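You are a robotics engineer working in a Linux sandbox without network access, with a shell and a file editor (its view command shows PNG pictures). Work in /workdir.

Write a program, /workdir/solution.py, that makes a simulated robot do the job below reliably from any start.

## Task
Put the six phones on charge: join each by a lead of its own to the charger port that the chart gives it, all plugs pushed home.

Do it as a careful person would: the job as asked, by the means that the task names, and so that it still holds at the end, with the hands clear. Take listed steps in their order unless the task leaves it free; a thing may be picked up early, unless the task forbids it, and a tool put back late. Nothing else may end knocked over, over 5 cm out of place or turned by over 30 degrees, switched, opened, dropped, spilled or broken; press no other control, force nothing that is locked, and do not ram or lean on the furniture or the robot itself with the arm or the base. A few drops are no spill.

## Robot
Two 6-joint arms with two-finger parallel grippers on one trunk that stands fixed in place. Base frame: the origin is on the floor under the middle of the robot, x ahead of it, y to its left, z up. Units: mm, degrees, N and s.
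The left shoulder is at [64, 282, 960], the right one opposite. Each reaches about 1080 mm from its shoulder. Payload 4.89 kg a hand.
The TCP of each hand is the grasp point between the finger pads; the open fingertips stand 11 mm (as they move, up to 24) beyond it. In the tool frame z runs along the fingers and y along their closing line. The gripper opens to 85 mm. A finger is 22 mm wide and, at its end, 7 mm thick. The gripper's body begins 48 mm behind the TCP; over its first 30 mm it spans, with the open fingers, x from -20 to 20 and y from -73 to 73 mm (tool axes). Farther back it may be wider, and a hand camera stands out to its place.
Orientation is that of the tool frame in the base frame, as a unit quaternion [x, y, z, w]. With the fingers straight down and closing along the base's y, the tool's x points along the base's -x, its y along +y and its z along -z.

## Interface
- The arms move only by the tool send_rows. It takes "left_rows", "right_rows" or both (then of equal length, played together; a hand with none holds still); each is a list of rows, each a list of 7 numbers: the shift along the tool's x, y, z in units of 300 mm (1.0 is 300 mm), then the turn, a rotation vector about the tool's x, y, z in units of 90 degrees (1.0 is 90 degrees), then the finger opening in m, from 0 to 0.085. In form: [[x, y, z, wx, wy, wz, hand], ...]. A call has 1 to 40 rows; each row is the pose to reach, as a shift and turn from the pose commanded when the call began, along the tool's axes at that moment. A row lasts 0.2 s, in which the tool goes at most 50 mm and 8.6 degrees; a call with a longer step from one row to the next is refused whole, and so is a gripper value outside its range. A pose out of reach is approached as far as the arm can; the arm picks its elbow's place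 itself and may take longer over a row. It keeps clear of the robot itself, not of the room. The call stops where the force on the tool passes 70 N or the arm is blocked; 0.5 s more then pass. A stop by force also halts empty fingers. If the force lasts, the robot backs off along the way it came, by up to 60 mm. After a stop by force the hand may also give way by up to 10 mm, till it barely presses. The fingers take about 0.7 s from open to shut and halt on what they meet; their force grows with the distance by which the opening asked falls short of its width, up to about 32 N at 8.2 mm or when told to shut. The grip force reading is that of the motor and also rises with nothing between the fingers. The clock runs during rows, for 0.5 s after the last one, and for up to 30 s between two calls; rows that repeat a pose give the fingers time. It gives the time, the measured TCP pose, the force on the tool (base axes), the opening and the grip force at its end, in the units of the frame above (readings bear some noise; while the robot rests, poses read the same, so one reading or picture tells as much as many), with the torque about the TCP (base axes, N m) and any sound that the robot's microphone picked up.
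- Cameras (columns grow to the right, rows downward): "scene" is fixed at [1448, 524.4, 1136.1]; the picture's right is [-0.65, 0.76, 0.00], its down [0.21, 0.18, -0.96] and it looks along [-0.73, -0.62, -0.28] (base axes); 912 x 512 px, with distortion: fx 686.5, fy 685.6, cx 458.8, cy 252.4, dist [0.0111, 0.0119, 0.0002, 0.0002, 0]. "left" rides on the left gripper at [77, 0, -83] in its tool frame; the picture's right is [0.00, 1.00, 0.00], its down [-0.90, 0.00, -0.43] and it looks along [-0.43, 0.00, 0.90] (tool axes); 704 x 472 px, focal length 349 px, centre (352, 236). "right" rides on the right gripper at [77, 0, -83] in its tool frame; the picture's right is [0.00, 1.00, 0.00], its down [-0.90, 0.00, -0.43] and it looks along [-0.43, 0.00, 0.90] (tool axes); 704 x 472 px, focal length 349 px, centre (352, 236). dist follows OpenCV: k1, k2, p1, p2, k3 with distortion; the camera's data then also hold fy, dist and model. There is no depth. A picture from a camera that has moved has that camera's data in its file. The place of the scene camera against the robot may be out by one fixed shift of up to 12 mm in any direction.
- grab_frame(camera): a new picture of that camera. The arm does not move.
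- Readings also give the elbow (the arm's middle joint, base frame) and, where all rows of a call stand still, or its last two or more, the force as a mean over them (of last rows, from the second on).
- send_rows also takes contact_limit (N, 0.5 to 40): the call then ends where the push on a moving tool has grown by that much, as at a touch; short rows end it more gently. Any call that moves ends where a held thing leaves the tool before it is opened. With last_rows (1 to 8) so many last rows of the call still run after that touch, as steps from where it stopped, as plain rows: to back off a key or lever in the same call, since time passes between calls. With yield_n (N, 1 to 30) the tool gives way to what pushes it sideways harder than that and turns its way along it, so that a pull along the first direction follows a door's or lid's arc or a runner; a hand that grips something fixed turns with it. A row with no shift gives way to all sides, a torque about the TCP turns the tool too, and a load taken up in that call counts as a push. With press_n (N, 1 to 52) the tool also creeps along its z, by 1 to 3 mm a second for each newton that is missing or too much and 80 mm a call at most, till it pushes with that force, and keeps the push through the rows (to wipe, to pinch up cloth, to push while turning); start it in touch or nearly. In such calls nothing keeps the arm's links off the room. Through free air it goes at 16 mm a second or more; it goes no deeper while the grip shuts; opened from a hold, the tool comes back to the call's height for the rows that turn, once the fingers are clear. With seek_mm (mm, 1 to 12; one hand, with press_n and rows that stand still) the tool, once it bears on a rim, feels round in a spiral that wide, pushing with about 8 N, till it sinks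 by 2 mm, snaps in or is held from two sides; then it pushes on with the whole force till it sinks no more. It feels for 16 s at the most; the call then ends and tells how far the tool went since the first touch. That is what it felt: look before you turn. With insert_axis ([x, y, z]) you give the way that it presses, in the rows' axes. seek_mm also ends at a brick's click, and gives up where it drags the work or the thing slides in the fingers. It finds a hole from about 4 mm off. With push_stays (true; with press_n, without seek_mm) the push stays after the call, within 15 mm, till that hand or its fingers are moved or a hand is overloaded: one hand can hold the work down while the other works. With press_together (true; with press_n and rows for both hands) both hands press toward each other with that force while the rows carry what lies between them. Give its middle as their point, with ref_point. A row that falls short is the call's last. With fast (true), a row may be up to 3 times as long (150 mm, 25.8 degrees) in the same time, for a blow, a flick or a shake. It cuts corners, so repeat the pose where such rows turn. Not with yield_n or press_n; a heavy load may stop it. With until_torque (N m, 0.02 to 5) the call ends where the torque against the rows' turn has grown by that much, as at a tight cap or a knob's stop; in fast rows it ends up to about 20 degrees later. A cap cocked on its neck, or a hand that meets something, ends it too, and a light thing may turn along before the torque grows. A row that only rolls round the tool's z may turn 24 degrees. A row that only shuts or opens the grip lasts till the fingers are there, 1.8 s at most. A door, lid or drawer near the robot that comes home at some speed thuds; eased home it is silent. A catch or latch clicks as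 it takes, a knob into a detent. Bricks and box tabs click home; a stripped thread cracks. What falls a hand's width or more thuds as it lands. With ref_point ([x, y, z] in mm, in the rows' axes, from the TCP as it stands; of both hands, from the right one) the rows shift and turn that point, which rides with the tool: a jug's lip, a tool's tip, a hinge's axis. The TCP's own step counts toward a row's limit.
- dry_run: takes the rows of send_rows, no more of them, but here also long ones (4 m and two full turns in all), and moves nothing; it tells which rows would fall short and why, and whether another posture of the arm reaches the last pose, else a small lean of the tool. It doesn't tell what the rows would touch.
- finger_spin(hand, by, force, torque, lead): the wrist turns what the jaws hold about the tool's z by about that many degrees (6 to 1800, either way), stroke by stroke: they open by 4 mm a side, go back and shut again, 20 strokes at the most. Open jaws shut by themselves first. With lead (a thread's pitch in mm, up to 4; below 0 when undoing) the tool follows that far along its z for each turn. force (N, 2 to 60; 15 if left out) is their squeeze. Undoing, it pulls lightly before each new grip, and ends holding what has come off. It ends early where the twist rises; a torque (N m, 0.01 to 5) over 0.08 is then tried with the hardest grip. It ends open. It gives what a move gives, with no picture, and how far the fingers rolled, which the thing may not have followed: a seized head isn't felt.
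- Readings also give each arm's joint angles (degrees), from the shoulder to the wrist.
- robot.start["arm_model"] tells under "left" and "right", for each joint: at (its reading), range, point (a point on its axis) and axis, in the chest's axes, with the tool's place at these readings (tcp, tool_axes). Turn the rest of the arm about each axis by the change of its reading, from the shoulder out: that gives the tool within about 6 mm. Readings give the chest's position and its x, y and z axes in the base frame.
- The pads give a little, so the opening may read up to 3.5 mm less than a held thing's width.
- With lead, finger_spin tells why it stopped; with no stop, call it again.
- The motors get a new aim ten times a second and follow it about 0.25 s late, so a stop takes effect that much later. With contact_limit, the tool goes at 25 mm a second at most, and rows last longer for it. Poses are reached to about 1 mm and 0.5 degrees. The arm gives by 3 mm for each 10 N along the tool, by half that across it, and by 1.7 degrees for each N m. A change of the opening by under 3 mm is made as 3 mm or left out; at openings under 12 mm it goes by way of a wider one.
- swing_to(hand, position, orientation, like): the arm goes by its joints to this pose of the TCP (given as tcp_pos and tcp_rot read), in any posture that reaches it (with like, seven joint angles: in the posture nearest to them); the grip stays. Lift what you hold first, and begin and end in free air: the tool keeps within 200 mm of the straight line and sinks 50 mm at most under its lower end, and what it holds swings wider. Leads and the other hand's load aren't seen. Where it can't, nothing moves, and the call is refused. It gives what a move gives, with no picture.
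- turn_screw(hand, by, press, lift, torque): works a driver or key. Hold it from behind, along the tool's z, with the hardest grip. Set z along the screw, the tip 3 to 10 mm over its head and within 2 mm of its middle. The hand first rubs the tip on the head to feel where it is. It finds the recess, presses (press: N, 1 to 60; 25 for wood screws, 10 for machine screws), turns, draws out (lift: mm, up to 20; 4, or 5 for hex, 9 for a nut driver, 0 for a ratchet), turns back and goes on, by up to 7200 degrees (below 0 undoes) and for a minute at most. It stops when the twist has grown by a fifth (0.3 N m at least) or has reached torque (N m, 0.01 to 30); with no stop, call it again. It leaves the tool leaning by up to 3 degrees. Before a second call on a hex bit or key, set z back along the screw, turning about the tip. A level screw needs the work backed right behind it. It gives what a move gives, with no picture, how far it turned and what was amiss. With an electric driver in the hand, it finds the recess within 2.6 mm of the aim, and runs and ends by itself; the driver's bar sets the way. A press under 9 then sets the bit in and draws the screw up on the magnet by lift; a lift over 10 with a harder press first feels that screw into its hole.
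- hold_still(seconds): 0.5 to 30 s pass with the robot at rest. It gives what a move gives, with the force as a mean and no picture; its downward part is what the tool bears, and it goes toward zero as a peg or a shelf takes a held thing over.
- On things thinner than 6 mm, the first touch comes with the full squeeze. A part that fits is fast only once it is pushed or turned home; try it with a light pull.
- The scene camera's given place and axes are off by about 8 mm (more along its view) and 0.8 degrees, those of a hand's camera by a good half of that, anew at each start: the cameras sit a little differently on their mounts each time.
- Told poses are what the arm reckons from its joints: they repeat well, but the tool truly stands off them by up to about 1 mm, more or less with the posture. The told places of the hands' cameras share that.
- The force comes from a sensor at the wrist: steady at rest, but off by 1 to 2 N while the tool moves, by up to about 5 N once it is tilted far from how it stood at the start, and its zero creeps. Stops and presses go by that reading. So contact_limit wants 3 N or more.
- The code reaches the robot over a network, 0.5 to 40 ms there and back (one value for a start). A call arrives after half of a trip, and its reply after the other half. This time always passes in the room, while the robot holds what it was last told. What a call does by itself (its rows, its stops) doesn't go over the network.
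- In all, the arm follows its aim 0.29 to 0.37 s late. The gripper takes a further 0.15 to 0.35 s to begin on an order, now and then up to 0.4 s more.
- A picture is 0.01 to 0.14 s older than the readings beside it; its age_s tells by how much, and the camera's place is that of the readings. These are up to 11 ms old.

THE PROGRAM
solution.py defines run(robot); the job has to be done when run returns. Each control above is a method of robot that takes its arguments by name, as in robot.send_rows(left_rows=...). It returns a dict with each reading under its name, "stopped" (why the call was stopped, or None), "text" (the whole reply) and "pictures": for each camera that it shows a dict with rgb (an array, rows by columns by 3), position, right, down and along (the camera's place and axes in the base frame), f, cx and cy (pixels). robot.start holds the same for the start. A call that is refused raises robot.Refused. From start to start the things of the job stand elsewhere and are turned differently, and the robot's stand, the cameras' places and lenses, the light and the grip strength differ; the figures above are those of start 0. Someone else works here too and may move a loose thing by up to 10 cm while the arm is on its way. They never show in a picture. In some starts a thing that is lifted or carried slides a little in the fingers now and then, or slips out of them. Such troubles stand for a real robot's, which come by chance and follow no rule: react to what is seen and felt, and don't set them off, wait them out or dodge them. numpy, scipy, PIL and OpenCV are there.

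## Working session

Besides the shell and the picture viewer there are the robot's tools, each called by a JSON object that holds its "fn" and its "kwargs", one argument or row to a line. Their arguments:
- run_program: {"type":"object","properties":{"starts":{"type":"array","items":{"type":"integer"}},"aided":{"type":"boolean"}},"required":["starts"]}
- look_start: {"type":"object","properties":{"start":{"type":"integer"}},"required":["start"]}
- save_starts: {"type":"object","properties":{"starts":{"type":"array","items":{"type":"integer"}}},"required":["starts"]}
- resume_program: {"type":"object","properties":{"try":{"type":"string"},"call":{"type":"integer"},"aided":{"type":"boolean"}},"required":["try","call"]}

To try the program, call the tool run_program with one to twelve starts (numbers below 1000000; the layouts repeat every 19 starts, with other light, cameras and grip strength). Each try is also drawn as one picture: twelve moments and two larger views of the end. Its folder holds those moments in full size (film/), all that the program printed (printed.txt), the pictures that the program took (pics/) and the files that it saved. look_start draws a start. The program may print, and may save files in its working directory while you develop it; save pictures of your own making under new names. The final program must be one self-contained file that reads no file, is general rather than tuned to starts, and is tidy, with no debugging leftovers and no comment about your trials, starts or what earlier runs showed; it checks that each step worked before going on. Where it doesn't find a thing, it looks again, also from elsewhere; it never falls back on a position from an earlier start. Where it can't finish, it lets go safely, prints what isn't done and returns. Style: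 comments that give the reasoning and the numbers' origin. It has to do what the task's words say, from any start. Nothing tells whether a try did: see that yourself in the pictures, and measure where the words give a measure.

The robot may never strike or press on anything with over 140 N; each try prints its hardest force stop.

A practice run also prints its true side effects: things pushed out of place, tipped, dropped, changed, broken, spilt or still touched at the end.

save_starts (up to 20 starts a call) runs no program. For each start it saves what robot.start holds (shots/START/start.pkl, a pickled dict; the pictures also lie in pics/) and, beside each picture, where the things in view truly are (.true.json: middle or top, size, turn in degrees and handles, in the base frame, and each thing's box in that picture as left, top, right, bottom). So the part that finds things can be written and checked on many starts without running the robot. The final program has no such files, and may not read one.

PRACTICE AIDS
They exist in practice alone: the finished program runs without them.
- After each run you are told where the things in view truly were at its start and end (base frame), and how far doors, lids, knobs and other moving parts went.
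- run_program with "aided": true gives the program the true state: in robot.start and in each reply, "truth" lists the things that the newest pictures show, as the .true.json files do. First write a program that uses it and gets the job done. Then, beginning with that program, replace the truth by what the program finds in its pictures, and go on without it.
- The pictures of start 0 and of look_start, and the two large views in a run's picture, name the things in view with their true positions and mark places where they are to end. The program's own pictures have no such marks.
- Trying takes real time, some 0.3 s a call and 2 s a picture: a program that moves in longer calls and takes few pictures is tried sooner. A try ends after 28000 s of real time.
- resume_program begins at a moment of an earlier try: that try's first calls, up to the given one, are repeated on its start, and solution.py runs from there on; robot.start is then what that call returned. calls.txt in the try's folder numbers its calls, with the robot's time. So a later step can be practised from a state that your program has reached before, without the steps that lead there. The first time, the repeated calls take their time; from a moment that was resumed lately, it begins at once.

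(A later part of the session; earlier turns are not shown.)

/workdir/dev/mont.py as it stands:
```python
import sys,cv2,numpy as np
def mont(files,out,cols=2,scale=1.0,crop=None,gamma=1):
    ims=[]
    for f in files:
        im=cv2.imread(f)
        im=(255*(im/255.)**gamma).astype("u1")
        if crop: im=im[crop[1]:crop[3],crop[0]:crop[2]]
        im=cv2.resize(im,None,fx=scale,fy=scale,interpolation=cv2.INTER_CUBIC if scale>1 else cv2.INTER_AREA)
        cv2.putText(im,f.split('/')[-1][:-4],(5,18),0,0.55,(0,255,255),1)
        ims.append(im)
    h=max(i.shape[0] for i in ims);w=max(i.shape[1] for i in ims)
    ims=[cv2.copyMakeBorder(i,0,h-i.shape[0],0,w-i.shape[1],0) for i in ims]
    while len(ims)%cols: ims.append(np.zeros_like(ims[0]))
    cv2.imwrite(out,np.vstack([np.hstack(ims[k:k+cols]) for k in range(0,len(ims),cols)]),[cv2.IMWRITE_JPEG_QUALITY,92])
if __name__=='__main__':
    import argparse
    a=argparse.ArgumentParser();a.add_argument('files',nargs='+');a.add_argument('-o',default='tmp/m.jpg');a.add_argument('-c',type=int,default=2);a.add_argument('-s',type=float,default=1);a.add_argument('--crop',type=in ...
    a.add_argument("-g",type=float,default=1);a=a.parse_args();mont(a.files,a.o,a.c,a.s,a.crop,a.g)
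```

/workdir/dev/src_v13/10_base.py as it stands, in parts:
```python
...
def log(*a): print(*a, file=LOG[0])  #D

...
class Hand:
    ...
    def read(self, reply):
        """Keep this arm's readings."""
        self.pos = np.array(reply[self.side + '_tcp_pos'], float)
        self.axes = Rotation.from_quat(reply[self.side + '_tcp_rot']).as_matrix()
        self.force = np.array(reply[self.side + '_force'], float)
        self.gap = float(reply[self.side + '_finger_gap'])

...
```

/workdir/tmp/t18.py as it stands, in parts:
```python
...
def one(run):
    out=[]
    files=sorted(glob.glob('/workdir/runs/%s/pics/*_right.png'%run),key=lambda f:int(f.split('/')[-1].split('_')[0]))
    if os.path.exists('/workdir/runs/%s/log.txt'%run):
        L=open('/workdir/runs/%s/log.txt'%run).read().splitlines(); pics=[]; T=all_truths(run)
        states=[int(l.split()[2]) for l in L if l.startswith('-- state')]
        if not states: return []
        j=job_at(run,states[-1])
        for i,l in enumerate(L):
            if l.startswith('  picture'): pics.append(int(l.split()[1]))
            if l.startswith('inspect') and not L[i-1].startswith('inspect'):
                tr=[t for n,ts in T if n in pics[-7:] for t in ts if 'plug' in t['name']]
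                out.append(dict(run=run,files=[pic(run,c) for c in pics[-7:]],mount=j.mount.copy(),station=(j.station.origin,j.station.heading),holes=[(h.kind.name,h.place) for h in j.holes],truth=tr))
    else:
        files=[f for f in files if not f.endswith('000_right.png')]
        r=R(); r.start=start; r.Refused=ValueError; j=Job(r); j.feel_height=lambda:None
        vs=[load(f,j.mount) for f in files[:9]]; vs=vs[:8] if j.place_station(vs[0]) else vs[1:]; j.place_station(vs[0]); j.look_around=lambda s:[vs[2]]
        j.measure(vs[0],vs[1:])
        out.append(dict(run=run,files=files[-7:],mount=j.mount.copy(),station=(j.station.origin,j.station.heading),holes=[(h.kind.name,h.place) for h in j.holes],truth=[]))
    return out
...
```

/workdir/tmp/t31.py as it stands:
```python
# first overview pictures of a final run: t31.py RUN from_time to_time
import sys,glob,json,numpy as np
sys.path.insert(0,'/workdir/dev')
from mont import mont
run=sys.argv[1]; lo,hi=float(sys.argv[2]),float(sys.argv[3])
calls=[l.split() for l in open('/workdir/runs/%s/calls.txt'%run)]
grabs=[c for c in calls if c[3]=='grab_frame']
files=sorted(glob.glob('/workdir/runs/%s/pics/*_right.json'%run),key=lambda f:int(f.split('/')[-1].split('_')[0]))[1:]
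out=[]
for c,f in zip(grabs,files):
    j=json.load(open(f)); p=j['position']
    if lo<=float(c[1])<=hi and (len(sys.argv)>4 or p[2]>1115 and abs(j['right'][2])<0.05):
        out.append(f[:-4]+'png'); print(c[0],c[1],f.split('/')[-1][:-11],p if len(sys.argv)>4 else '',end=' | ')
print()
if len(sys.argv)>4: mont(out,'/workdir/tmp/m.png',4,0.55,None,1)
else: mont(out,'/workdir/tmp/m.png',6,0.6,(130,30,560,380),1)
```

View /workdir/tmp/m.png

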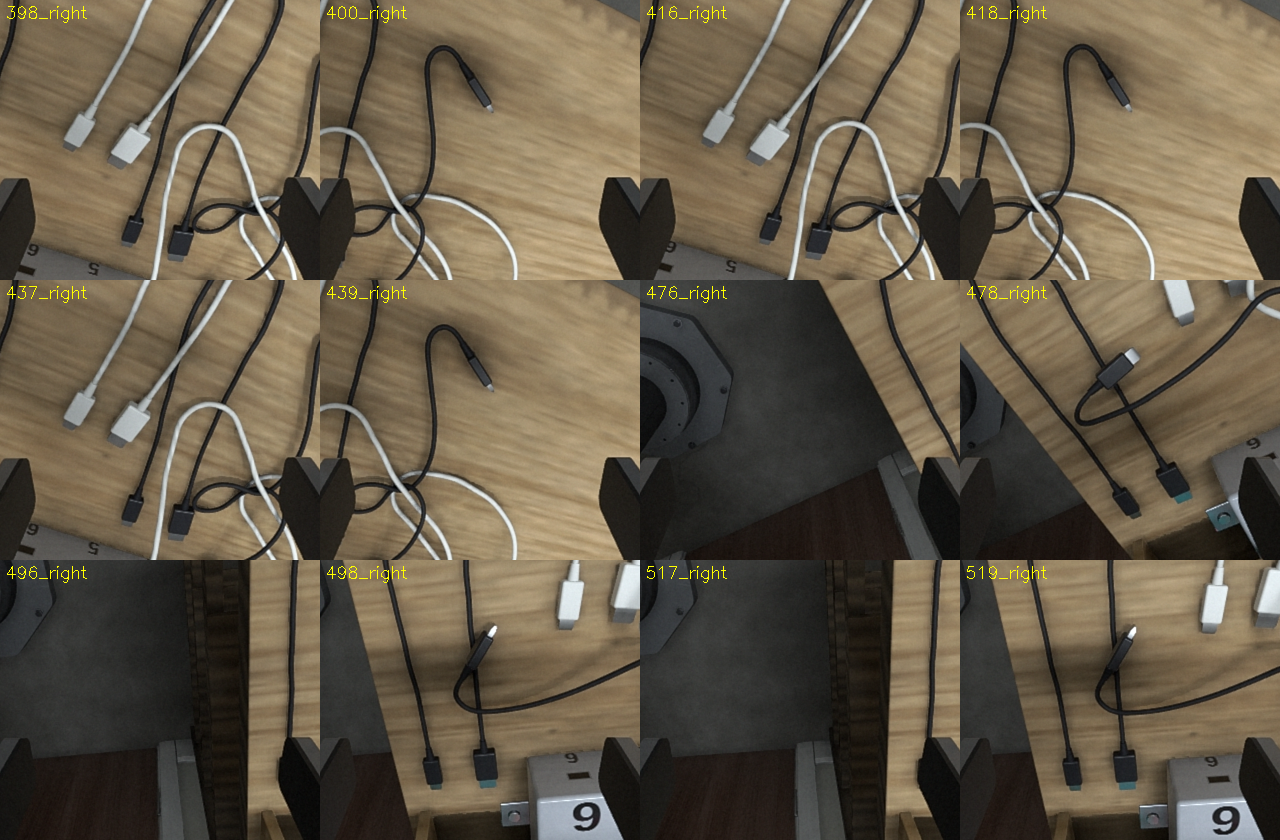

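```bash
cd /workdir; grep -H "mm apart with" runs/0{35,37,38,39,41,43,44,45,46,48}_*/log.txt | sed 's/runs\///; s/\/log.txt//' | awk '{print $1,$5,$10}' | sed 's/:TROUBLE//' | column -c 200; echo; grep -n -B8 -A14 "mm apart with the small" runs/048_start*/log.txt | grep -v picture | cut -c1-190 | head -120
```

```text
runs/048_start399/log.txt-419-hold [-14.4   0.   25.7] 12.1
runs/048_start399/log.txt-420-    r 5 aim [784.6 -15.5 855.9] at [785.  -15.5 855.2] F [ 0.1 -0.4  0.6] gap 12.1 t 468.4  
runs/048_start399/log.txt-421-    r 8 aim [904.6 -87.4 828.3] at [904.5 -86.6 827.3] F [ 0.  -0.4  0.3] gap 12.1 t 470.6  
runs/048_start399/log.txt-423-   in hand before level [-0.5 -3.8  0.4] 86.0 100 [796.0, 808.0]
runs/048_start399/log.txt-424-    r 13 aim [904.5 -86.6 827.3] at [905.  -87.1 814.3] F [-6.5 -2.  29.4] gap 0.0 t 473.8  
runs/048_start399/log.txt-425-level 110 0 0 -2.0
runs/048_start399/log.txt-426-    r 7 aim [904.6 -87.4 855.9] at [904.7 -87.  850.1] F [ 0.   0.7 -0.3] gap 0.0 t 475.6 stopped in row 7 (right hand): the held thing left the tool; the comma
runs/048_start399/log.txt:427:TROUBLE the fingers are 0.0 mm apart with the small plug
runs/048_start399/log.txt-428-    r 1 aim [904.7 -87.  850.1] at [904.7 -87.  849.9] F [-0.5  0.6 -0.3] gap 9.9 t 476.8  
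runs/048_start399/log.txt-429-    r 3 aim [904.7 -87.  855.9] at [904.6 -87.1 856.3] F [ 0.  -0.4  0.4] gap 9.9 t 478.0  
runs/048_start399/log.txt-430--- state 264
runs/048_start399/log.txt-431-    r 8 aim [ 804.6  -17.8 1029.1] at [ 804.8  -18.2 1029.2] F [0.7 1.4 0.5] gap 85.2 t 480.2  
runs/048_start399/log.txt-433-    r 6 aim [634.6 -77.7 999.1] at [634.4 -78.2 999.5] F [-0.5 -0.3  0. ] gap 85.2 t 485.4  
runs/048_start399/log.txt-435-    r 7 aim [894.6 -42.8 989.1] at [895.2 -42.8 988.2] F [0.2 0.  0.6] gap 85.2 t 487.5  
runs/048_start399/log.txt-437-  single [wb(678,68,84 q0.80), ww(736,-42,87 q0.80), sw(698,-41,87 q0.80), sb(640,71,85 q0.78), wb(760,-9,96 q0.70), wb(754,30,92 q0.52), sw(899,37,267 q0.51), 
runs/048_start399/log.txt-438-  overlay [sw(699,-40,87 q0.76), sb(641,71,85 q0.75), ww(737,-41,87 q0.74), wb(678,69,84 q0.73), wb(760,-9,96 q0.62), wb(754,30,92 q0.52), sw(712,131,246 q0.39)
runs/048_start399/log.txt-439-overview [('?', sw(908,-91,70 q0.74), None), ww(737,-41,87 q0.74), sw(699,-40,87 q0.76), wb(760,-9,96 q0.62), ('?', sb(754,29,82 q0.75), sb(753,28,88 q0.47)), w
runs/048_start399/log.txt-440-===== sw(908,-91,70 q0.74) for phone 5 from the robot
runs/048_start399/log.txt-441-    r 5 aim [783.2 -91.1 856.6] at [782.5 -91.6 857.8] F [0.1 0.2 0.2] gap 85.2 t 492.6  
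--
runs/048_start407/log.txt-124-   in hand  [-0.5 -0.6  0.6] 94.0 91 [805.0, 813.0]
runs/048_start407/log.txt-125-    r 10 aim [ 756.1 -103.6  836. ] at [ 755.5 -109.9  836.7] F [ 0.  21.8  2.1] gap 11.9 t 122.5  
runs/048_start407/log.txt-126-  try 0 0 depth 1.5 False
runs/048_start407/log.txt-127-    r 4 aim [ 755.5 -103.7  836.7] at [ 756.6 -103.3  835. ] F [-0.1  0.   0. ] gap 11.9 t 124.0  
runs/048_start407/log.txt-128-    r 2 aim [ 751.1 -103.7  835.9] at [ 751.3 -102.7  836.3] F [0.6 0.4 0.5] gap 11.9 t 125.2  
runs/048_start407/log.txt-129-    r 10 aim [ 751.3 -102.7  836.3] at [ 750.6 -106.9  836.9] F [ 0.1 13.6 -0.3] gap 11.9 t 127.8  
runs/048_start407/log.txt-130-  try -3 0 depth -1.3 False
runs/048_start407/log.txt-131-    r 3 aim [ 750.6 -103.7  836.9] at [ 750.8 -103.4  836.7] F [0.4 0.1 0.5] gap 0.0 t 128.8 stopped in row 3 (right hand): the held thing left the tool; the co
runs/048_start407/log.txt:132:TROUBLE the fingers are 0.0 mm apart with the small plug
runs/048_start407/log.txt-133-    r 1 aim [ 750.8 -103.4  836.7] at [ 750.8 -103.4  836.7] F [ 0.2 -0.2  0.5] gap 9.9 t 130.1  
runs/048_start407/log.txt-134-    r 3 aim [ 750.8 -103.4  855.7] at [ 751.  -103.1  855.6] F [ 0.2  0.  -0.2] gap 9.9 t 131.3  
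runs/048_start407/log.txt-135--- state 74
runs/048_start407/log.txt-136-    r 8 aim [ 760.5   -3.6 1028.9] at [ 760.    -3.2 1028.9] F [ 0.  -0.1 -0.3] gap 85.3 t 133.7  
runs/048_start407/log.txt-138-    r 6 aim [590.4 -63.3 998.9] at [590.1 -63.9 999.1] F [0.1 0.8 0.3] gap 85.3 t 139.2  
runs/048_start407/log.txt-140-    r 7 aim [850.4 -28.8 988.9] at [850.4 -28.6 988.8] F [0.2 0.3 0.4] gap 85.3 t 141.4  
runs/048_start407/log.txt-142-  single [sw(673,-6,74 q0.79), ww(709,-13,79 q0.78), wb(625,7,64 q0.76), ww(1017,-46,84 q0.74), sb(595,28,57 q0.74), sw(978,-41,84 q0.73), sw(756,-60,61 q0.71),
runs/048_start407/log.txt-143-  overlay [sw(674,-6,74 q0.76), ww(709,-12,79 q0.75), sw(978,-41,84 q0.74), sb(596,28,56 q0.72), wb(626,8,65 q0.70), ww(1018,-45,86 q0.69), sw(756,-60,62 q0.66)
runs/048_start407/log.txt-144-overview [ww(709,-12,79 q0.75), sw(674,-6,74 q0.76), ww(1018,-45,86 q0.69), sw(978,-41,84 q0.74), sw(756,-60,62 q0.66), wb(778,-20,80 q0.61), sb(762,-10,95 q0.6
runs/048_start407/log.txt-145-===== sw(756,-60,62 q0.66) for phone 3 from the robot
runs/048_start407/log.txt-146-    r 7 aim [631.3 -59.4 854.9] at [631.  -58.8 855.2] F [ 0.2  0.  -0.1] gap 85.3 t 147.3  
--
runs/048_start407/log.txt-548-    r 7 aim [ 808.  -107.7  855.7] at [ 807.5 -108.   856. ] F [-0.3  1.2  1. ] gap 24.1 t 599.7  
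runs/048_start407/log.txt-549-    r 13 aim [ 826.7 -107.8  820.4] at [ 827.  -108.   819.9] F [-0.2  1.8  1.2] gap 24.1 t 603.0  
runs/048_start407/log.txt-550-    r 1 aim [ 826.8 -107.8  820.2] at [ 827.  -107.9  819.9] F [0.2 1.7 1.3] gap 13.6 t 604.3  
runs/048_start407/log.txt-551-    r 9 aim [827.  -85.9 819.9] at [827.5 -86.  820. ] F [0.2 0.7 1.2] gap 13.6 t 606.8  ['heard: pop']
runs/048_start407/log.txt-552-    r 5 aim [808.6 -86.  855.7] at [808.1 -86.1 855.3] F [0.3 1.  0.6] gap 13.6 t 609.4  
runs/048_start407/log.txt-553-    r 40 aim [ 905.4  -44.  1192.9] at [ 904.7  -44.1 1193.6] F [-0.1  1.5  0.6] gap 12.8 t 625.0  
runs/048_start407/log.txt-554-    r 2 aim [ 905.4  -44.  1192.9] at [ 905.4  -43.5 1192.6] F [-0.2  1.4  1. ] gap 12.8 t 626.1  
runs/048_start407/log.txt-555-hang [915.5  11.  742.9] [ 905.4  -43.5 1192.6] True
runs/048_start407/log.txt:556:TROUBLE the fingers are 12.8 mm apart with the small plug
runs/048_start407/log.txt-557-    r 9 aim [ 905.4  -43.8 1192.8] at [ 905.4  -43.6 1192.7] F [-0.2  1.6  1.1] gap 12.8 t 628.6  
runs/048_start407/log.txt-558-put down sb(810,-23,90 q1.00)
runs/048_start407/log.txt-559-    r 17 aim [804.2 -14.3 774.3] at [804.8 -12.3 774.4] F [0.1 0.5 1.1] gap 12.8 t 632.8  
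runs/048_start407/log.txt-560-    r 8 aim [804.2 -14.3 753.3] at [804.5 -12.5 766.2] F [0.7 1.4 1.9] gap 12.8 t 634.5 stopped in row 6 (right hand): the force on the tool changed by as muc 
runs/048_start407/log.txt-561-    r 1 aim [804.5 -12.5 766.2] at [804.7 -12.5 767.5] F [0.3 0.8 3.6] gap 22.0 t 635.8  
runs/048_start407/log.txt-562-    r 6 aim [757.7 -12.4 855.7] at [757.7 -13.5 854.4] F [0.  0.9 1.1] gap 22.0 t 637.7  
runs/048_start407/log.txt-563--- state 340
runs/048_start407/log.txt-564-    r 7 aim [ 760.5   -3.6 1028.9] at [ 760.5   -3.9 1028.9] F [0.  0.2 0.2] gap 85.3 t 639.8  
runs/048_start407/log.txt-566-    r 6 aim [590.4 -63.3 998.9] at [589.8 -63.4 999.3] F [0.5 0.6 0.7] gap 85.3 t 645.5  
runs/048_start407/log.txt-568-    r 7 aim [850.4 -28.8 988.9] at [850.4 -28.4 988. ] F [0.  0.8 0.4] gap 85.3 t 647.7  
runs/048_start407/log.txt-570-  single [sw(673,-6,74 q0.78), ww(709,-13,79 q0.78), wb(625,7,65 q0.76), wb(894,15,145 q0.75), sb(595,28,56 q0.74), sw(978,-41,84 q0.74), ww(1017,-46,85 q0.74),bash: column: command not found
```

```bash
cd /workdir; for d in runs/0{35,37,38,39,41,43,44,48}_*; do [ -f $d/log.txt ] && echo "$(basename $d) L$(( ${d##*start} % 19 )) calls $(wc -l < $d/calls.txt) troubles $(grep -c TROUBLE $d/log.txt) hangs $(grep -c '^hang' $d/log.txt) putdown $(grep -c '^put down' $d/log.txt) evict $(grep -c '^evict' $d/log.txt) $(tail -1 $d/printed.txt | cut -c1-30)"; done | awk '$6>=4' ; for d in runs/0{42,47,49}_*; do echo -n "L$(( ${d##*start} % 19 )):$(wc -l < $d/calls.txt) "; done
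```

```text
035_start111 L16 calls 591 troubles 6 hangs 0 putdown 1 evict 0 Not done: ['port 5', 'phone 1 
035_start31 L12 calls 448 troubles 9 hangs 0 putdown 2 evict 0 Not done: ['port 4', 'port 5',
035_start46 L8 calls 418 troubles 9 hangs 0 putdown 1 evict 0 Not done: ['port 4', 'port 5',
035_start91 L15 calls 363 troubles 9 hangs 0 putdown 1 evict 0 Not done: ['port 4', 'port 5',
037_start193 L3 calls 676 troubles 13 hangs 3 putdown 1 evict 0 Not done: [] troubles 13 []
037_start198 L8 calls 613 troubles 6 hangs 0 putdown 1 evict 0 Not done: [] troubles 6 []
037_start200 L10 calls 927 troubles 17 hangs 2 putdown 3 evict 0 Not done: ['phone 4 in the rac
037_start205 L15 calls 774 troubles 17 hangs 1 putdown 1 evict 0 Not done: ['phone 5 in the rac
037_start207 L17 calls 593 troubles 5 hangs 1 putdown 1 evict 0 Not done: [] troubles 5 []
039_start17 L17 calls 559 troubles 19 hangs 0 putdown 0 evict 0 Not done: ['port 5 is not join
039_start8 L8 calls 1001 troubles 11 hangs 2 putdown 1 evict 0 Not done: [] troubles 11 []
041_start236 L8 calls 552 troubles 4 hangs 0 putdown 2 evict 0 Not done: [] troubles 4 []
043_start315 L11 calls 796 troubles 19 hangs 1 putdown 0 evict 0 Not done: ['the plug in port 4
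043_start319 L15 calls 706 troubles 19 hangs 0 putdown 0 evict 0 Not done: ['the plug in phone 
044_start322 L18 calls 740 troubles 19 hangs 5 putdown 1 evict 0 Not done: ['port 1 is not join
048_start383 L3 calls 419 troubles 4 hangs 1 putdown 0 evict 0 Not done: [] troubles 4 []
048_start395 L15 calls 1044 troubles 15 hangs 5 putdown 0 evict 0 Not done: [] troubles 15 []
048_start399 L0 calls 612 troubles 9 hangs 2 putdown 1 evict 0 Not done: [] troubles 9 []
048_start407 L8 calls 828 troubles 13 hangs 2 putdown 3 evict 0 Not done: [] troubles 13 []
L17:393 L18:392 L0:576 L1:315 L2:322 L3:348 L4:356 L5:376 L6:339 L7:354 L8:591 L9:429 L10:460 L11:473 L12:385 L13:439 L14:342 L15:462 L16:342 L17:380 L18:489 L0:631 L1:465 L2:331 L3:363 L4:353 L5:981 L6:324 L7:431 L8:1347 L9:569 L10:1501 L11:353 L12:349 L13:424 L14:498 
```

```bash
cd /workdir; grep -H "mm apart with" runs/0{35,37,38,39,41,43,44,45,46,48}_*/log.txt | sed 's/runs\///; s/\/log.txt:TROUBLE//' | awk '{printf "%s %s %s | ", $1,$5,$10}'; echo; echo; python - <<'E'
import glob,re
# what the gap does after each leaning regrasp
for f in sorted(glob.glob('/workdir/runs/04[1348]_*/log.txt')):
    L=open(f).read().splitlines()
    for i,l in enumerate(L):
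        m=re.search(r'gap (13\.\d|14\.\d) .*heard: pop',l)
        if m:
            g=[]
            for k in L[i-1:i+14]:
                n=re.search(r'gap (\S+)',k)
                if n: g.append(n[1])
                elif k.startswith(('TROUBLE','SEATED','hang','put')): g.append(k[:7])
                if k.startswith('SEATED'): break
            if any(x[0]=='T' for x in g) or g[-1][0]!='S': print(f.split('/')[3],' '.join(g))
E
```

```text
035_start31 6.4 small | 037_start200 13.2 small | 037_start200 6.5 small | 044_start319/log.txt:PUSH from are | 048_start395 0.0 wide | 048_start399 0.0 small | 048_start407 0.0 small | 048_start407 12.8 small | 048_start407 0.0 wide | 

044_start322 13.7 13.7 13.7 13.3 13.3 13.3 13.3 13.3 13.3 13.3
048_start407 13.6 13.6 13.6 12.8 12.8 hang [9 TROUBLE 12.8 put dow 12.8 12.8 22.0 22.0 85.3
```

```bash
cd /workdir; cat src/10_base.py | sed -n 40,193p; python tmp/t31.py 049_start3031 660 712 all
```

```text
# In a picture that shows nothing to measure, the fits fail with one of the other two.
FAILURES = (Trouble, ValueError, cv2.error)


def direction(heading):
    """The level unit vector at this angle from the base's x."""
    return np.array([np.cos(np.radians(heading)), np.sin(np.radians(heading)), 0.0])


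def heading_of(vector):
    """The angle from the base's x at which this vector points, as seen from above."""
    return np.degrees(np.arctan2(vector[1], vector[0]))


def wrapped(angle):
    """The same angle between -180 and 180 degrees."""
    return (angle + 180.0) % 360.0 - 180.0


def hand_frame(heading, pitch=0.0, roll=0.0):
    """Tool axes with the fingers down and the camera's side of the hand toward `heading`.

    Pitch tilts the fingers toward the heading, roll tilts them to the right of it.  At the
    working heading of about 90 degrees, a positive roll thus points them away from the robot.
    """
    ahead = direction(heading)
    upright = np.column_stack([ahead, np.cross(ahead, UP), -UP])
    return upright @ Rotation.from_euler('XY', [-roll, pitch], degrees=True).as_matrix()


class Hand:
    """One arm, moved through poses given in the base frame."""

    def __init__(self, robot, side):
        self.robot, self.side = robot, side
        self.read(robot.start)
        self.aim, self.aim_axes = self.pos, self.axes
        self.opening = min(self.gap, 85.0)
        chest = np.array(robot.start['chest position'])
        self.shoulder = chest + np.array(robot.start['arm_model'][side]['point'][0])
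        self.snaps = 0  # how many plugs were heard to go home
        self.pops = []  # where the hand was when plugs were heard to come out
        self.pressed = False  # whether the last call ended under load

    def read(self, reply):
        """Keep this arm's readings."""
        self.pos = np.array(reply[self.side + '_tcp_pos'], float)
        self.axes = Rotation.from_quat(reply[self.side + '_tcp_rot']).as_matrix()
        self.force = np.array(reply[self.side + '_force'], float)
        self.gap = float(reply[self.side + '_finger_gap'])

    def bearing(self, wrist):
        """The heading of the right arm's plane, which passes 133.8 mm beside the wrist."""
        outward = wrist - self.shoulder
        return heading_of(outward) - np.degrees(np.arcsin(133.8 / np.hypot(*outward[:2])))

    def forearm(self, pos, axes):
        """Both ends of the right forearm at this pose of the tool, or None if it is out of reach.

        From the arm model: the wrist's last axis lies 242 mm behind the TCP, and a 100 mm link
        leads on to the forearm.  Upper arm and forearm are 425 and 392 mm long; 7 mm are kept in
        hand, as a straight arm cannot push.  The last joint cannot bring the hand's heading
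        within 5 degrees of the arm's bearing, and another 5 are kept in hand.
        """
        bearing = self.bearing(pos - 242.0 * axes[:, 2])
        wrist, outward = pos - 242.0 * axes[:, 2] - self.shoulder, direction(bearing)
        link = np.array([-axes[2, 2], axes[:, 2] @ outward])
        out, up = np.array([wrist @ outward, wrist[2]]) - 100.0 * link / np.linalg.norm(link)
        span = np.hypot(out, up)
        twist = (heading_of(axes[:, 0]) - bearing) % 360
        if span > 810.0 or not 10 < twist < 350:
            return None
        rise = np.arctan2(up, out) + np.arccos((425 ** 2 + span ** 2 - 392 ** 2) / (850 * span))
        return (self.shoulder + 425 * (np.cos(rise) * outward + np.sin(rise) * UP),
                self.shoulder + out * outward + up * UP)

    def leaned(self, pos, axes):
        """These axes, leaning away from the robot by as much as it takes to reach `pos`."""
        leans = Rotation.from_euler('y', -np.arange(0, 51, 2)[:, None], degrees=True).as_matrix()
        return next((choice for choice in leans @ axes if self.forearm(pos, choice)), axes)

    def send(self, rows, **options):
        """Play rows of (place, axes, opening); tell whether they ran to their end."""
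        table = []
        for pos, axes, opening in rows:
            shift = self.aim_axes.T @ (pos - self.aim) / 300.0
            turn = Rotation.from_matrix(self.aim_axes.T @ axes).as_rotvec(degrees=True) / 90.0
            table.append([*map(float, shift), *map(float, turn), float(opening) / 1000.0])
        try:
            reply = self.robot.send_rows(**{self.side + '_rows': table}, **options)
        except self.robot.Refused as refusal:
            raise Trouble('a move was refused: %s' % refusal)
        self.read(reply)
        heard = ' '.join(line for line in reply['text'].splitlines() if line.startswith('heard'))
        self.snaps += heard.count('snap')
        self.pops += [self.pos] * heard.count('pop')
        self.aim, self.aim_axes, self.opening = rows[-1]
        log('   ', self.side[0], len(rows), 'aim', self.aim, 'at', self.pos, 'F', self.force, 'gap', self.gap, 't', reply['clock'], (reply['stopped'] or '')[:70], [l for l in reply['text'].splitlines() if l.startswith('heard')] or '')  #D
        # Rows count from the commanded pose.  After a stop or a press that is only known from the
        # readings; otherwise it is nudged toward them, which evens out their 0.3 mm of scatter.
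        lost, self.pressed = self.pressed, bool(reply['stopped']) or 'press_n' in options
        share = 1.0 if lost or self.pressed or np.linalg.norm(self.pos - self.aim) > 1 else 0.3
        error = Rotation.from_matrix(self.aim_axes.T @ self.axes).as_rotvec()
        self.aim = self.aim + share * (self.pos - self.aim)
        self.aim_axes = self.aim_axes @ Rotation.from_rotvec(share * error).as_matrix()
        return not reply['stopped']

    def travel(self, *legs, **options):
        """Go through the legs, each made by `leg`; tell whether no stop cut that short.

        A call takes 40 rows, each of at most 50 mm and 8.6 degrees.
        """
        rows, pos, axes, opening = [], self.aim, self.aim_axes, self.opening
        for to, to_axes, to_opening, step, dwell in legs:
            to = pos if to is None else np.asarray(to, float)
            opening = opening if to_opening is None else to_opening
            turn = Rotation.from_matrix(axes.T @ (axes if to_axes is None else to_axes)).as_rotvec()
            count = int(max(1, np.ceil(np.linalg.norm(to - pos) / step),
                            np.ceil(np.degrees(np.linalg.norm(turn)) / min(8.0, 2 * step))))
            for share in np.arange(1, count + 1) / count:
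                rows.append((pos + share * (to - pos),
                             axes @ Rotation.from_rotvec(share * turn).as_matrix(), opening))
            rows += [rows[-1]] * dwell
            pos, axes = rows[-1][:2]
        return all(self.send(rows[first:first + 40], **options)
                   for first in range(0, len(rows), 40))

    def move(self, *legs, within=4.0, turning=False):
        """Like travel, through free air, where the last pose must be reached `within` so much."""
        goal = [pos for pos, *_ in legs if pos is not None]
        if legs[0][1] is not None and not turning:
            self.turn_toward(legs[0][1])
        if not self.travel(*legs) or (goal and np.linalg.norm(self.pos - goal[-1]) > within):
            raise Trouble('the %s hand was held up at %s' % (self.side, self.pos.round()))

    def turn_toward(self, axes):
        """Turn half way on the spot, if the short way to these axes may pass the wrist's limit."""
        bearing = self.bearing(self.pos)
        now, then = ((heading_of(frame[:, 0]) - bearing) % 360 for frame in (self.axes, axes))
        if abs(then - now) > 150:
            half_way = self.leaned(self.pos, hand_frame(bearing + (now + then) / 2))
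            self.move(leg(self.pos, half_way), turning=True)

    def grip(self, opening):
        """Set the opening on the spot; such a row lasts until the fingers are there."""
        self.travel(leg(opening=opening))


def leg(pos=None, axes=None, opening=None, step=45.0, dwell=0):
    """A straight stretch: `step` mm (or twice as many degrees) a row, then `dwell` rows at rest,
    since the arm lags its aim by about two rows and would cut the corner.  What is not given stays
    as it is."""
    return pos, axes, opening, step, dwell

327 671.0 374 [805.3, 42.4, 1125.2] | 343 706.6 391 [784.6, 78.3, 1126.2] | 345 711.6 393 [582.7, 17.5, 1089.6] | 
```

```bash
cd /workdir; python tmp/t31.py 049_start3026 0 2000 | cut -c1-1200
```

```text
4 6.4 005  | 23 32.6 028  | 41 67.4 051  | 59 102.4 074  | 77 136.6 096  | 88 160.2 110  | 109 203.4 135  | 120 231.1 148  | 141 272.9 172  | 152 302.1 185  | 177 351.7 212  | 190 380.9 227  | 208 417.1 246  | 226 451.5 266  | 249 509.8 291  | 269 560.9 313  | 276 576.0 320  | 290 606.2 335  | 301 622.5 347  | 308 632.9 354  | 330 691.0 378  | 341 708.7 389  | 352 726.3 401  | 363 743.6 412  | 385 803.5 436  | 396 826.6 447  | 405 847.5 457  | 416 876.0 468  | 438 925.5 491  | 456 961.7 510  | 474 998.5 529  | 481 1009.7 536  | 488 1020.5 543  | 495 1031.8 550  | 513 1086.5 569  | 746 1520.4 809  | 757 1536.0 820  | 768 1551.6 831  | 779 1567.7 842  | 801 1630.0 865  | 812 1648.5 876  | 823 1666.8 888  | 838 1695.3 903  | 853 1729.2 918  | 868 1765.3 934  | 883 1792.8 949  | 901 1851.3 967  | 
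```

View /workdir/tmp/m.png

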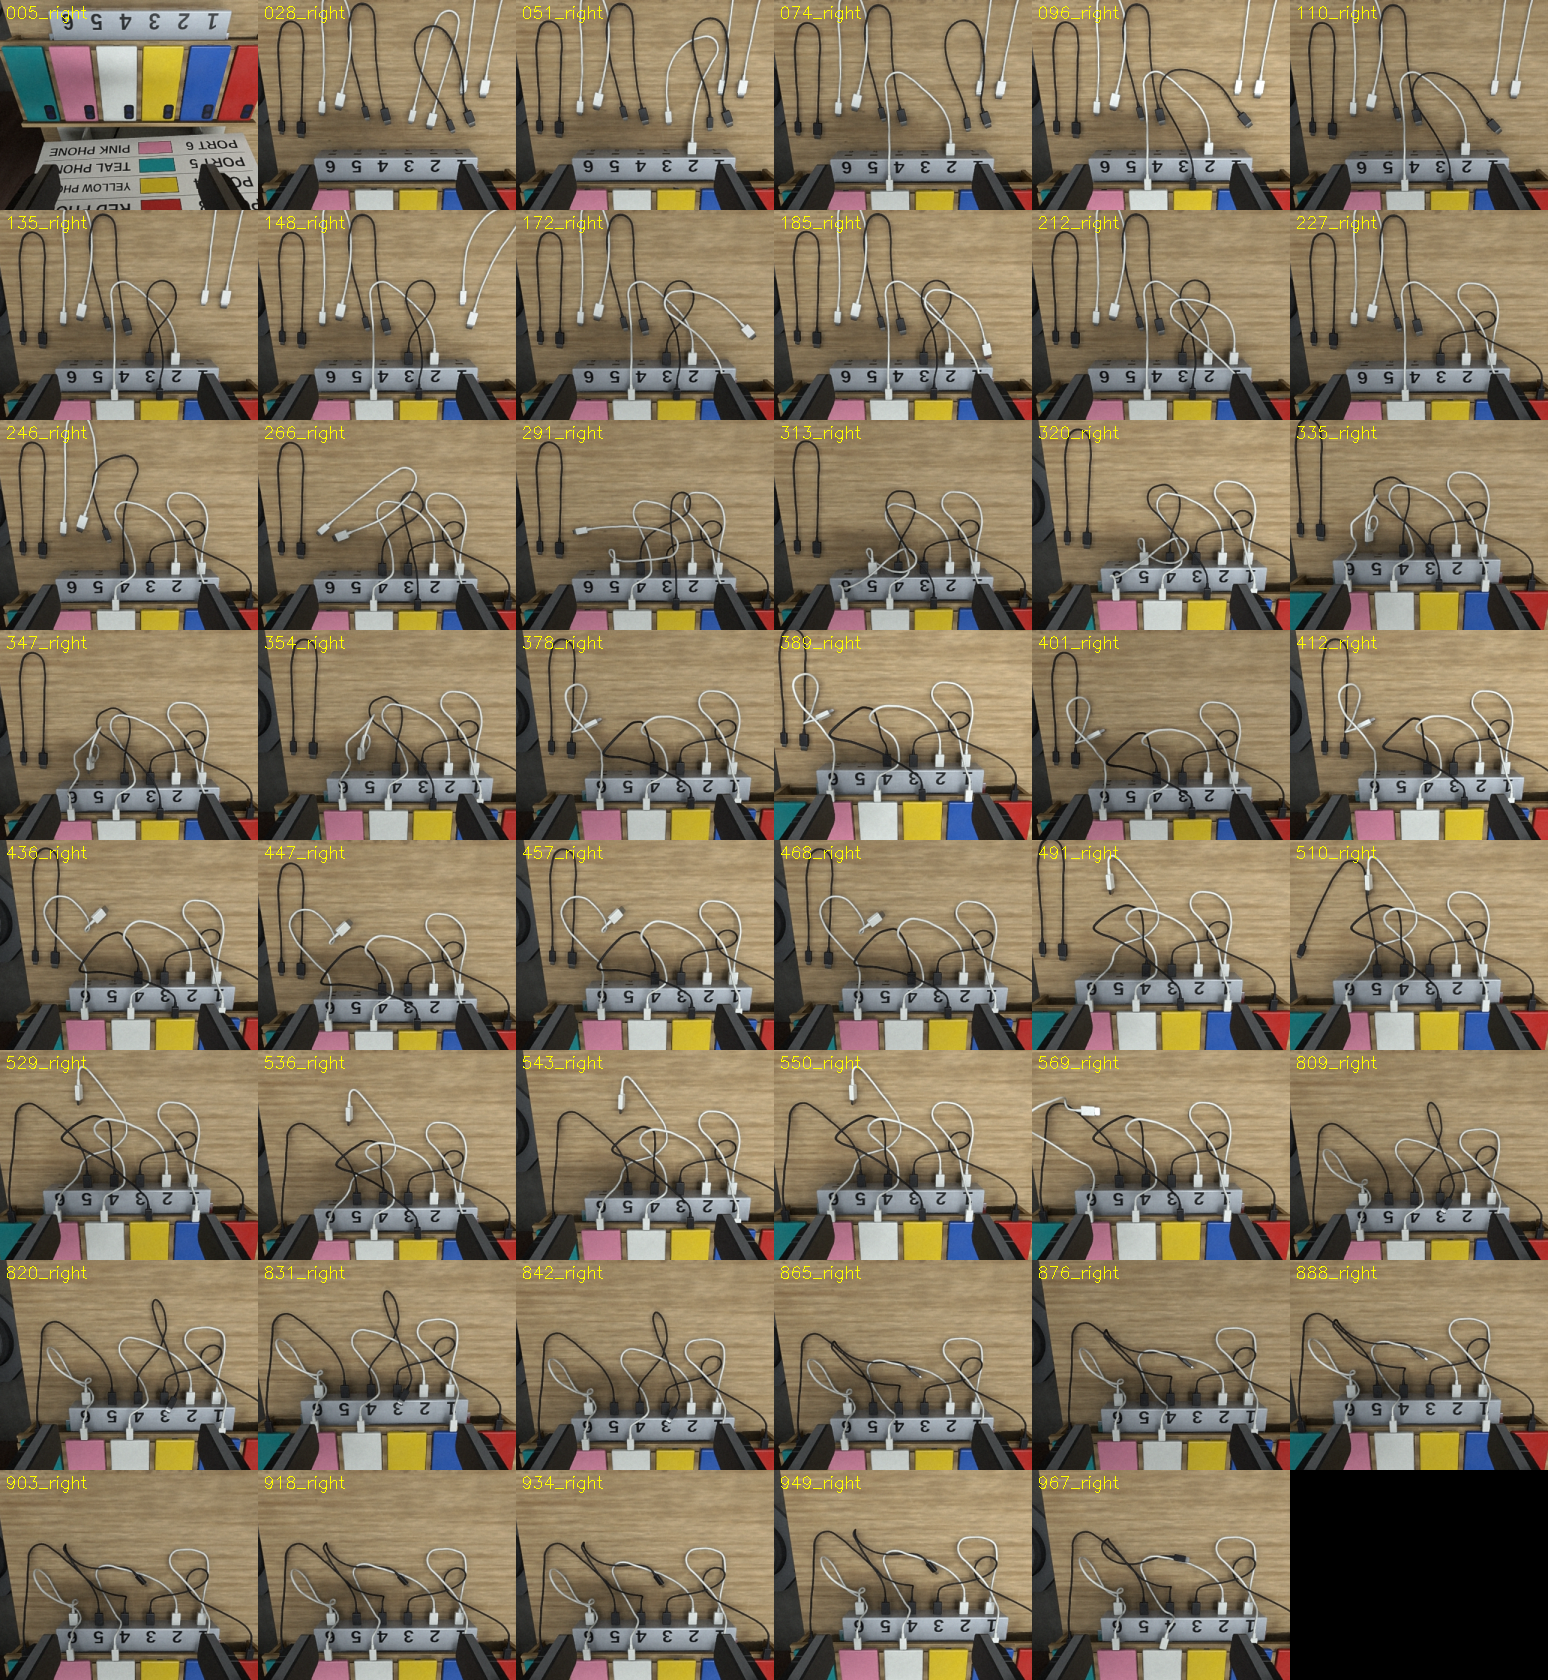

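```bash
cd /workdir; python - <<'E'
import glob,re
for f in sorted(glob.glob('/workdir/runs/0[34][0-9]_*/log.txt')):
    if int(f.split('/')[3][:3])<37: continue
    L=[l for l in open(f).read().splitlines() if not l.startswith(('    r','  picture','-- state','  single','  overlay','overview','  try','  rock','   in hand','  way','socket'))]
    for i,l in enumerate(L):
        if l.startswith(('put down','hang')):
            ev=[]
            for k in L[i+1:i+60]:
                if k.startswith(('put down','hang')): ev.append('<'+k[:4]+'>'); break
                if k.startswith('SEATED'):
                    ev.append('S:'+k[7:14])
                    if not l.startswith('hang') or sum(e[:2]=='S:' for e in ev)>1: break
                if k.startswith('TROUBLE'): ev.append('T:'+k[12:40].replace('fingers ','').replace('plug ',''))
                if k.startswith('slide'): ev.append('slide')
                if k.startswith('close'): ev.append(k[6:])
                m=re.search(r'tilt (\S+)',k)
                if k.startswith('   truth') and m: ev.append('tilt%.0f'%float(m[1]))
            print(f.split('/')[3],l[:60] if l[0]=='p' else 'hang '+l.split(']')[0][5:]+l[-6:],'|',' '.join(ev)[:230])
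E
```

```text
037_start193 put down ww(881,18,95 q0.60) | sw(875,-32,97 q0.69) tilt0 ww(864,32,98 q0.32 z746.2 t-10.8) T:wide is not where it wa sw(875,-31,97 q0.68) tilt0 ww(928,13,201 q0.57 z748.0 t0.0) tilt0 slide sw(873,-23,97 q0.71) tilt0 S:phone 5
037_start193 hang [815.9  72.6 744. ] True | S:phone 5 ww(891,85,182 q0.22 z746.2 t10.6) T:wide is not where it wa ww(839,32,156 q0.47 z745.1 t5.2) tilt0 T:wide is not where it wa ww(824,80,174 q0.03 z774.3 t17.7) T:wide is not where it wa <hang>
037_start193 hang [806.   92.6 744. ] True | S:phone 5 ww(841,35,163 q0.47 z745.9 t9.0) tilt0 T:wide is not where it wa ww(843,81,144 q-0.16 z754.6 t-27.1) T:wide is not where it wa S:phone 6
037_start193 hang [805.9  72.6 744. ] True | S:phone 5 ww(909,2,71 q0.69) tilt0 T:ble holds the off th ww(910,2,71 q0.70) tilt0 T:ble holds the off th ww(910,7,78 q0.64) tilt0 slide ww(914,-4,84 q0.70) tilt0 S:port 1 
037_start198 put down sb(899,-31,105 q0.67 z741.9 t0.0) | wb(913,-1,147 q0.77) tilt0 slide wb(911,6,150 q0.77) tilt0 S:port 3 
037_start200 put down ww(900,-37,105 q0.77) | ww(903,-39,104 q0.78) tilt0 S:port 1 
037_start200 put down sb(850,-12,90 q1.00) | sb(850,-4,76 q0.57 z760.2 t13.7) tilt15 T:closed to 0.0 mm on  sb(847,-0,75 q0.55 z757.9 t10.3) tilt13 slide sb(839,-7,48 q0.39 z754.5 t-7.8) tilt7 T:small is not where it w sb(716,110,97 q0.48) T:closed to 3.1 mm on  <hang>
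037_start200 hang [795.4 102.3 742.9] True | S:port 3  sb(795,90,197 q0.73) tilt0 T:way to the small is bar sb(795,91,199 q0.72) tilt0 T:are 6.5 mm apart wit <put >
037_start200 put down sb(810,93,149 q0.72) | sb(814,93,173 q0.51 z745.2 t12.1) tilt10 T:closed to 6.7 mm on  sb(816,93,177 q0.51 z745.0 t10.8) tilt9 T:closed to 6.7 mm on  sb(717,130,264 q0.49 z744.0 t5.7) slide sb(814,19,325 q0.47) T:small is not where it w <hang>
037_start200 hang [625.3  22.4 742.9] True | S:port 3  sb(650,13,340 q0.71 z749.7 t38.3) tilt33 S:phone 4
037_start202 put down ww(909,-38,105 q0.71) | ww(918,-45,109 q0.79) tilt0 T:does not go into port 1 <put >
037_start202 put down ww(904,-38,105 q0.79) | ww(907,-42,104 q0.79) tilt0 S:port 1 
037_start205 hang [765.9 102.5 742.9] True | S:phone 4 wb(750,89,200 q0.76) tilt1 S:port 3 
037_start205 put down ww(905,-27,105 q0.79) | T:all has left its hole ww(909,-30,85 q0.73 z744.2 t6.4) tilt6 S:port 1 
037_start207 hang [785.2 122.3 742.1] True | T:wide has slid back betw <put >
037_start207 put down ww(900,-12,90 q1.00) | ww(900,-8,71 q0.75 z746.6 t19.5) tilt19 S:port 1 
039_start8 hang [794.7 102.6 742.9] True | S:port 3  sb(794,111,62 q0.53) tilt0 T:thing lies beside the small  sb(800,103,51 q0.60) tilt3 slide sb(779,112,25 q0.68 z746.4 t18.3) tilt13 S:phone 4
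039_start8 put down ww(805,93,90 q0.74) | ww(801,82,36 q0.60 z752.9 t-16.3) tilt-11 T:closed to 8.0 mm on  ww(800,83,34 q0.58 z752.7 t-14.5) tilt-11 T:closed to 8.0 mm on  ww(800,83,35 q0.58 z752.8 t-15.1) tilt-11 slide ww(798,86,37 q0.57 z748.3 t0.0) tilt0 T:wide is not 
039_start8 hang [814.9  12.6 743.4] True | S:phone 5 ww(805,22,139 q0.77 z750.2 t6.1) tilt6 S:port 1 
041_start236 put down sb(899,-22,105 q0.62) | sb(897,-16,138 q0.56 z743.6 t4.8) tilt5 T:does not go into phone  <put >
041_start236 put down sb(899,-32,105 q0.56) | sb(900,-43,111 q0.77) tilt0 S:phone 4
041_start247 hang [814.1  81.8 743.1] True | S:phone 5 ww(807,90,110 q0.70 z745.6 t12.0) tilt10 S:port 1 
043_start315 hang [795.9  91.6 742.9 False | S:port 2  sw(773,-15,68 q0.54 z749.0 t33.6) tilt30 T:closed to 0.0 mm on  sw(789,-29,45 q0.73 z749.2 t34.8) tilt30 slide sw(782,-23,24 q0.76 z746.5 t19.2) tilt16 S:phone 3
044_start322 put down ww(815,83,90 q0.71) | ww(844,70,53 q0.30 z750.6 t-36.6) tilt-10 T:wide is not where it wa ww(845,65,3 q0.57 z752.4 t-16.1) tilt-10 T:closed to 8.5 mm on  ww(847,65,1 q0.57 z753.0 t-16.8) tilt-10 T:wide is not where it wa <hang>
044_start322 hang [804.8  92.7 743.4] True | S:phone 5 ww(794,83,171 q0.48) tilt0 T:wide is not where it wa ww(787,82,165 q0.46) tilt0 T:wide is not where it wa ww(794,83,171 q0.48 z744.3 t4.1) tilt0 T:wide is not where it wa <hang>
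044_start322 hang [845.   32.8 743.4] True | S:phone 5 ww(829,26,137 q0.47 z745.1 t8.0) tilt1 T:wide is not where it wa ww(829,27,142 q0.41 z745.7 t11.3) tilt1 T:wide is not where it wa S:phone 6
044_start322 hang [784.9  52.6 743.4] True | S:phone 5 ww(780,44,160 q-0.30 z757.1 t0.0) T:wide is not where it wa ww(777,50,160 q-0.30 z747.1 t0.0) T:wide is not where it wa ww(781,77,160 q-0.15 z761.3 t0.0) T:wide is not where it wa <hang>
044_start322 hang [804.9  52.7 743.4] True | S:phone 5 ww(841,61,161 q-0.14 z767.5 t0.0) T:wide is not where it wa ww(831,63,160 q-0.30) T:wide is not where it wa ww(814,67,157 q-0.17 z834.4 t0.0) T:wide is not where it wa <hang>
044_start322 hang [814.9  52.7 743.4] True | S:phone 5 ww(863,61,161 q0.00) T:wide is not where it wa ww(813,53,160 q-0.30) T:wide is not where it wa ww(876,49,163 q-0.20 z747.6 t20.7) T:wide is not where it wa
045_start322 put down ww(900,-41,105 q0.71) | ww(907,-50,103 q0.77) tilt0 S:port 1 
046_start322 hang [934.9  43.2 743.4] True | S:phone 5 ww(941,40,145 q0.80) tilt0 slide ww(916,2,116 q0.77) tilt0 S:port 1 
048_start380 put down sw(807,11,90 q0.66) | sw(804,-4,91 q0.78 z743.6 t5.4) tilt4 S:phone 5
048_start383 hang [784.2 122.8 742.3] True | S:port 1  sw(791,25,358 q0.80 z743.6 t6.9) tilt6 S:phone 5
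048_start388 put down sb(900,-21,105 q0.57) | sb(899,-6,145 q0.60) tilt5 S:phone 4
048_start395 hang [904.4  92.7 743.2] True | S:phone 5 ww(916,114,194 q0.58 z762.1 t-9.4) tilt0 slide ww(920,18,147 q0.46 z744.1 t-4.4) tilt0 slide ww(915,9,139 q0.65) tilt0 T:closed to 0.0 mm on  ww(948,-9,146 q0.50) tilt0 slide ww(922,-41,114 q0.73) tilt0 T:thing lies besi
048_start395 hang [904.4 102.7 743.2] True | S:phone 5 ww(914,119,203 q0.63 z752.4 t-5.8) slide ww(883,42,159 q0.80) tilt0 S:port 1 
048_start395 hang [854.4  92.7 743.2 False | S:phone 4 wb(809,-29,52 q0.03 z750.5 t37.6) T:wide is not where it wa wb(809,-30,50 q0.03 z749.8 t33.2) T:wide is not where it wa wb(873,-34,164 q0.30 z752.1 t-47.9) tilt44 T:wide is not where it wa <hang>
048_start395 hang [824.3  12.8 743.2] True | S:phone 4 wb(858,-49,30 q0.55 z750.1 t35.4) tilt31 slide wb(864,-56,45 q0.41 z747.4 t20.6) tilt18 T:wide at [864. -57. 743. wb(864,-56,44 q0.39 z747.4 t20.7) tilt18 T:wide at [864. -57. 743. wb(864,-55,44 q0.42 z747.3 t20.0) tilt1
048_start395 hang [854.4  82.7 743.2] True | S:phone 4 wb(891,-13,76 q0.55 z755.5 t28.8) tilt31 slide wb(892,-24,75 q0.61 z747.3 t19.9) tilt14 S:port 4 
048_start399 put down sw(805,12,90 q0.64) | sw(791,-14,70 q0.74 z744.6 t10.4) tilt8 T:are 0.0 mm apart wit sw(873,-51,88 q0.42 z819.0 t14.4) T:small is not where it w sw(873,-51,88 q0.42 z818.8 t14.3) T:small is not where it w sw(874,-51,88 q0.41 z818.3 t14.1) T:small is no
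048_start399 hang [804.6  12.2 742.6] True | S:port 1  sw(883,-2,111 q0.77 z744.7 t10.8) tilt11 S:phone 5
048_start399 hang [654.6  12.3 742.6] True | S:port 4  sb(674,-2,58 q0.75 z743.6 t5.1) tilt2 S:phone 4
048_start407 put down sb(900,-23,105 q0.63) | sb(902,-18,137 q0.68) tilt3 T:does not go into phone  <put >
048_start407 put down sb(900,-33,105 q0.68) | sb(914,-47,142 q0.67 z745.2 t14.5) tilt14 slide sb(913,-41,135 q0.71 z743.6 t6.4) tilt7 S:phone 4
048_start407 hang [915.5  11.  742.9] True | T:are 12.8 mm apart wi <put >
048_start407 put down sb(810,-23,90 q1.00) | sb(814,-20,105 q0.69 z746.1 t19.5) tilt19 S:phone 4
048_start407 hang [835.7 101.2 742.9] True | S:phone 4 wb(833,102,174 q0.76) tilt0 S:port 4 
```

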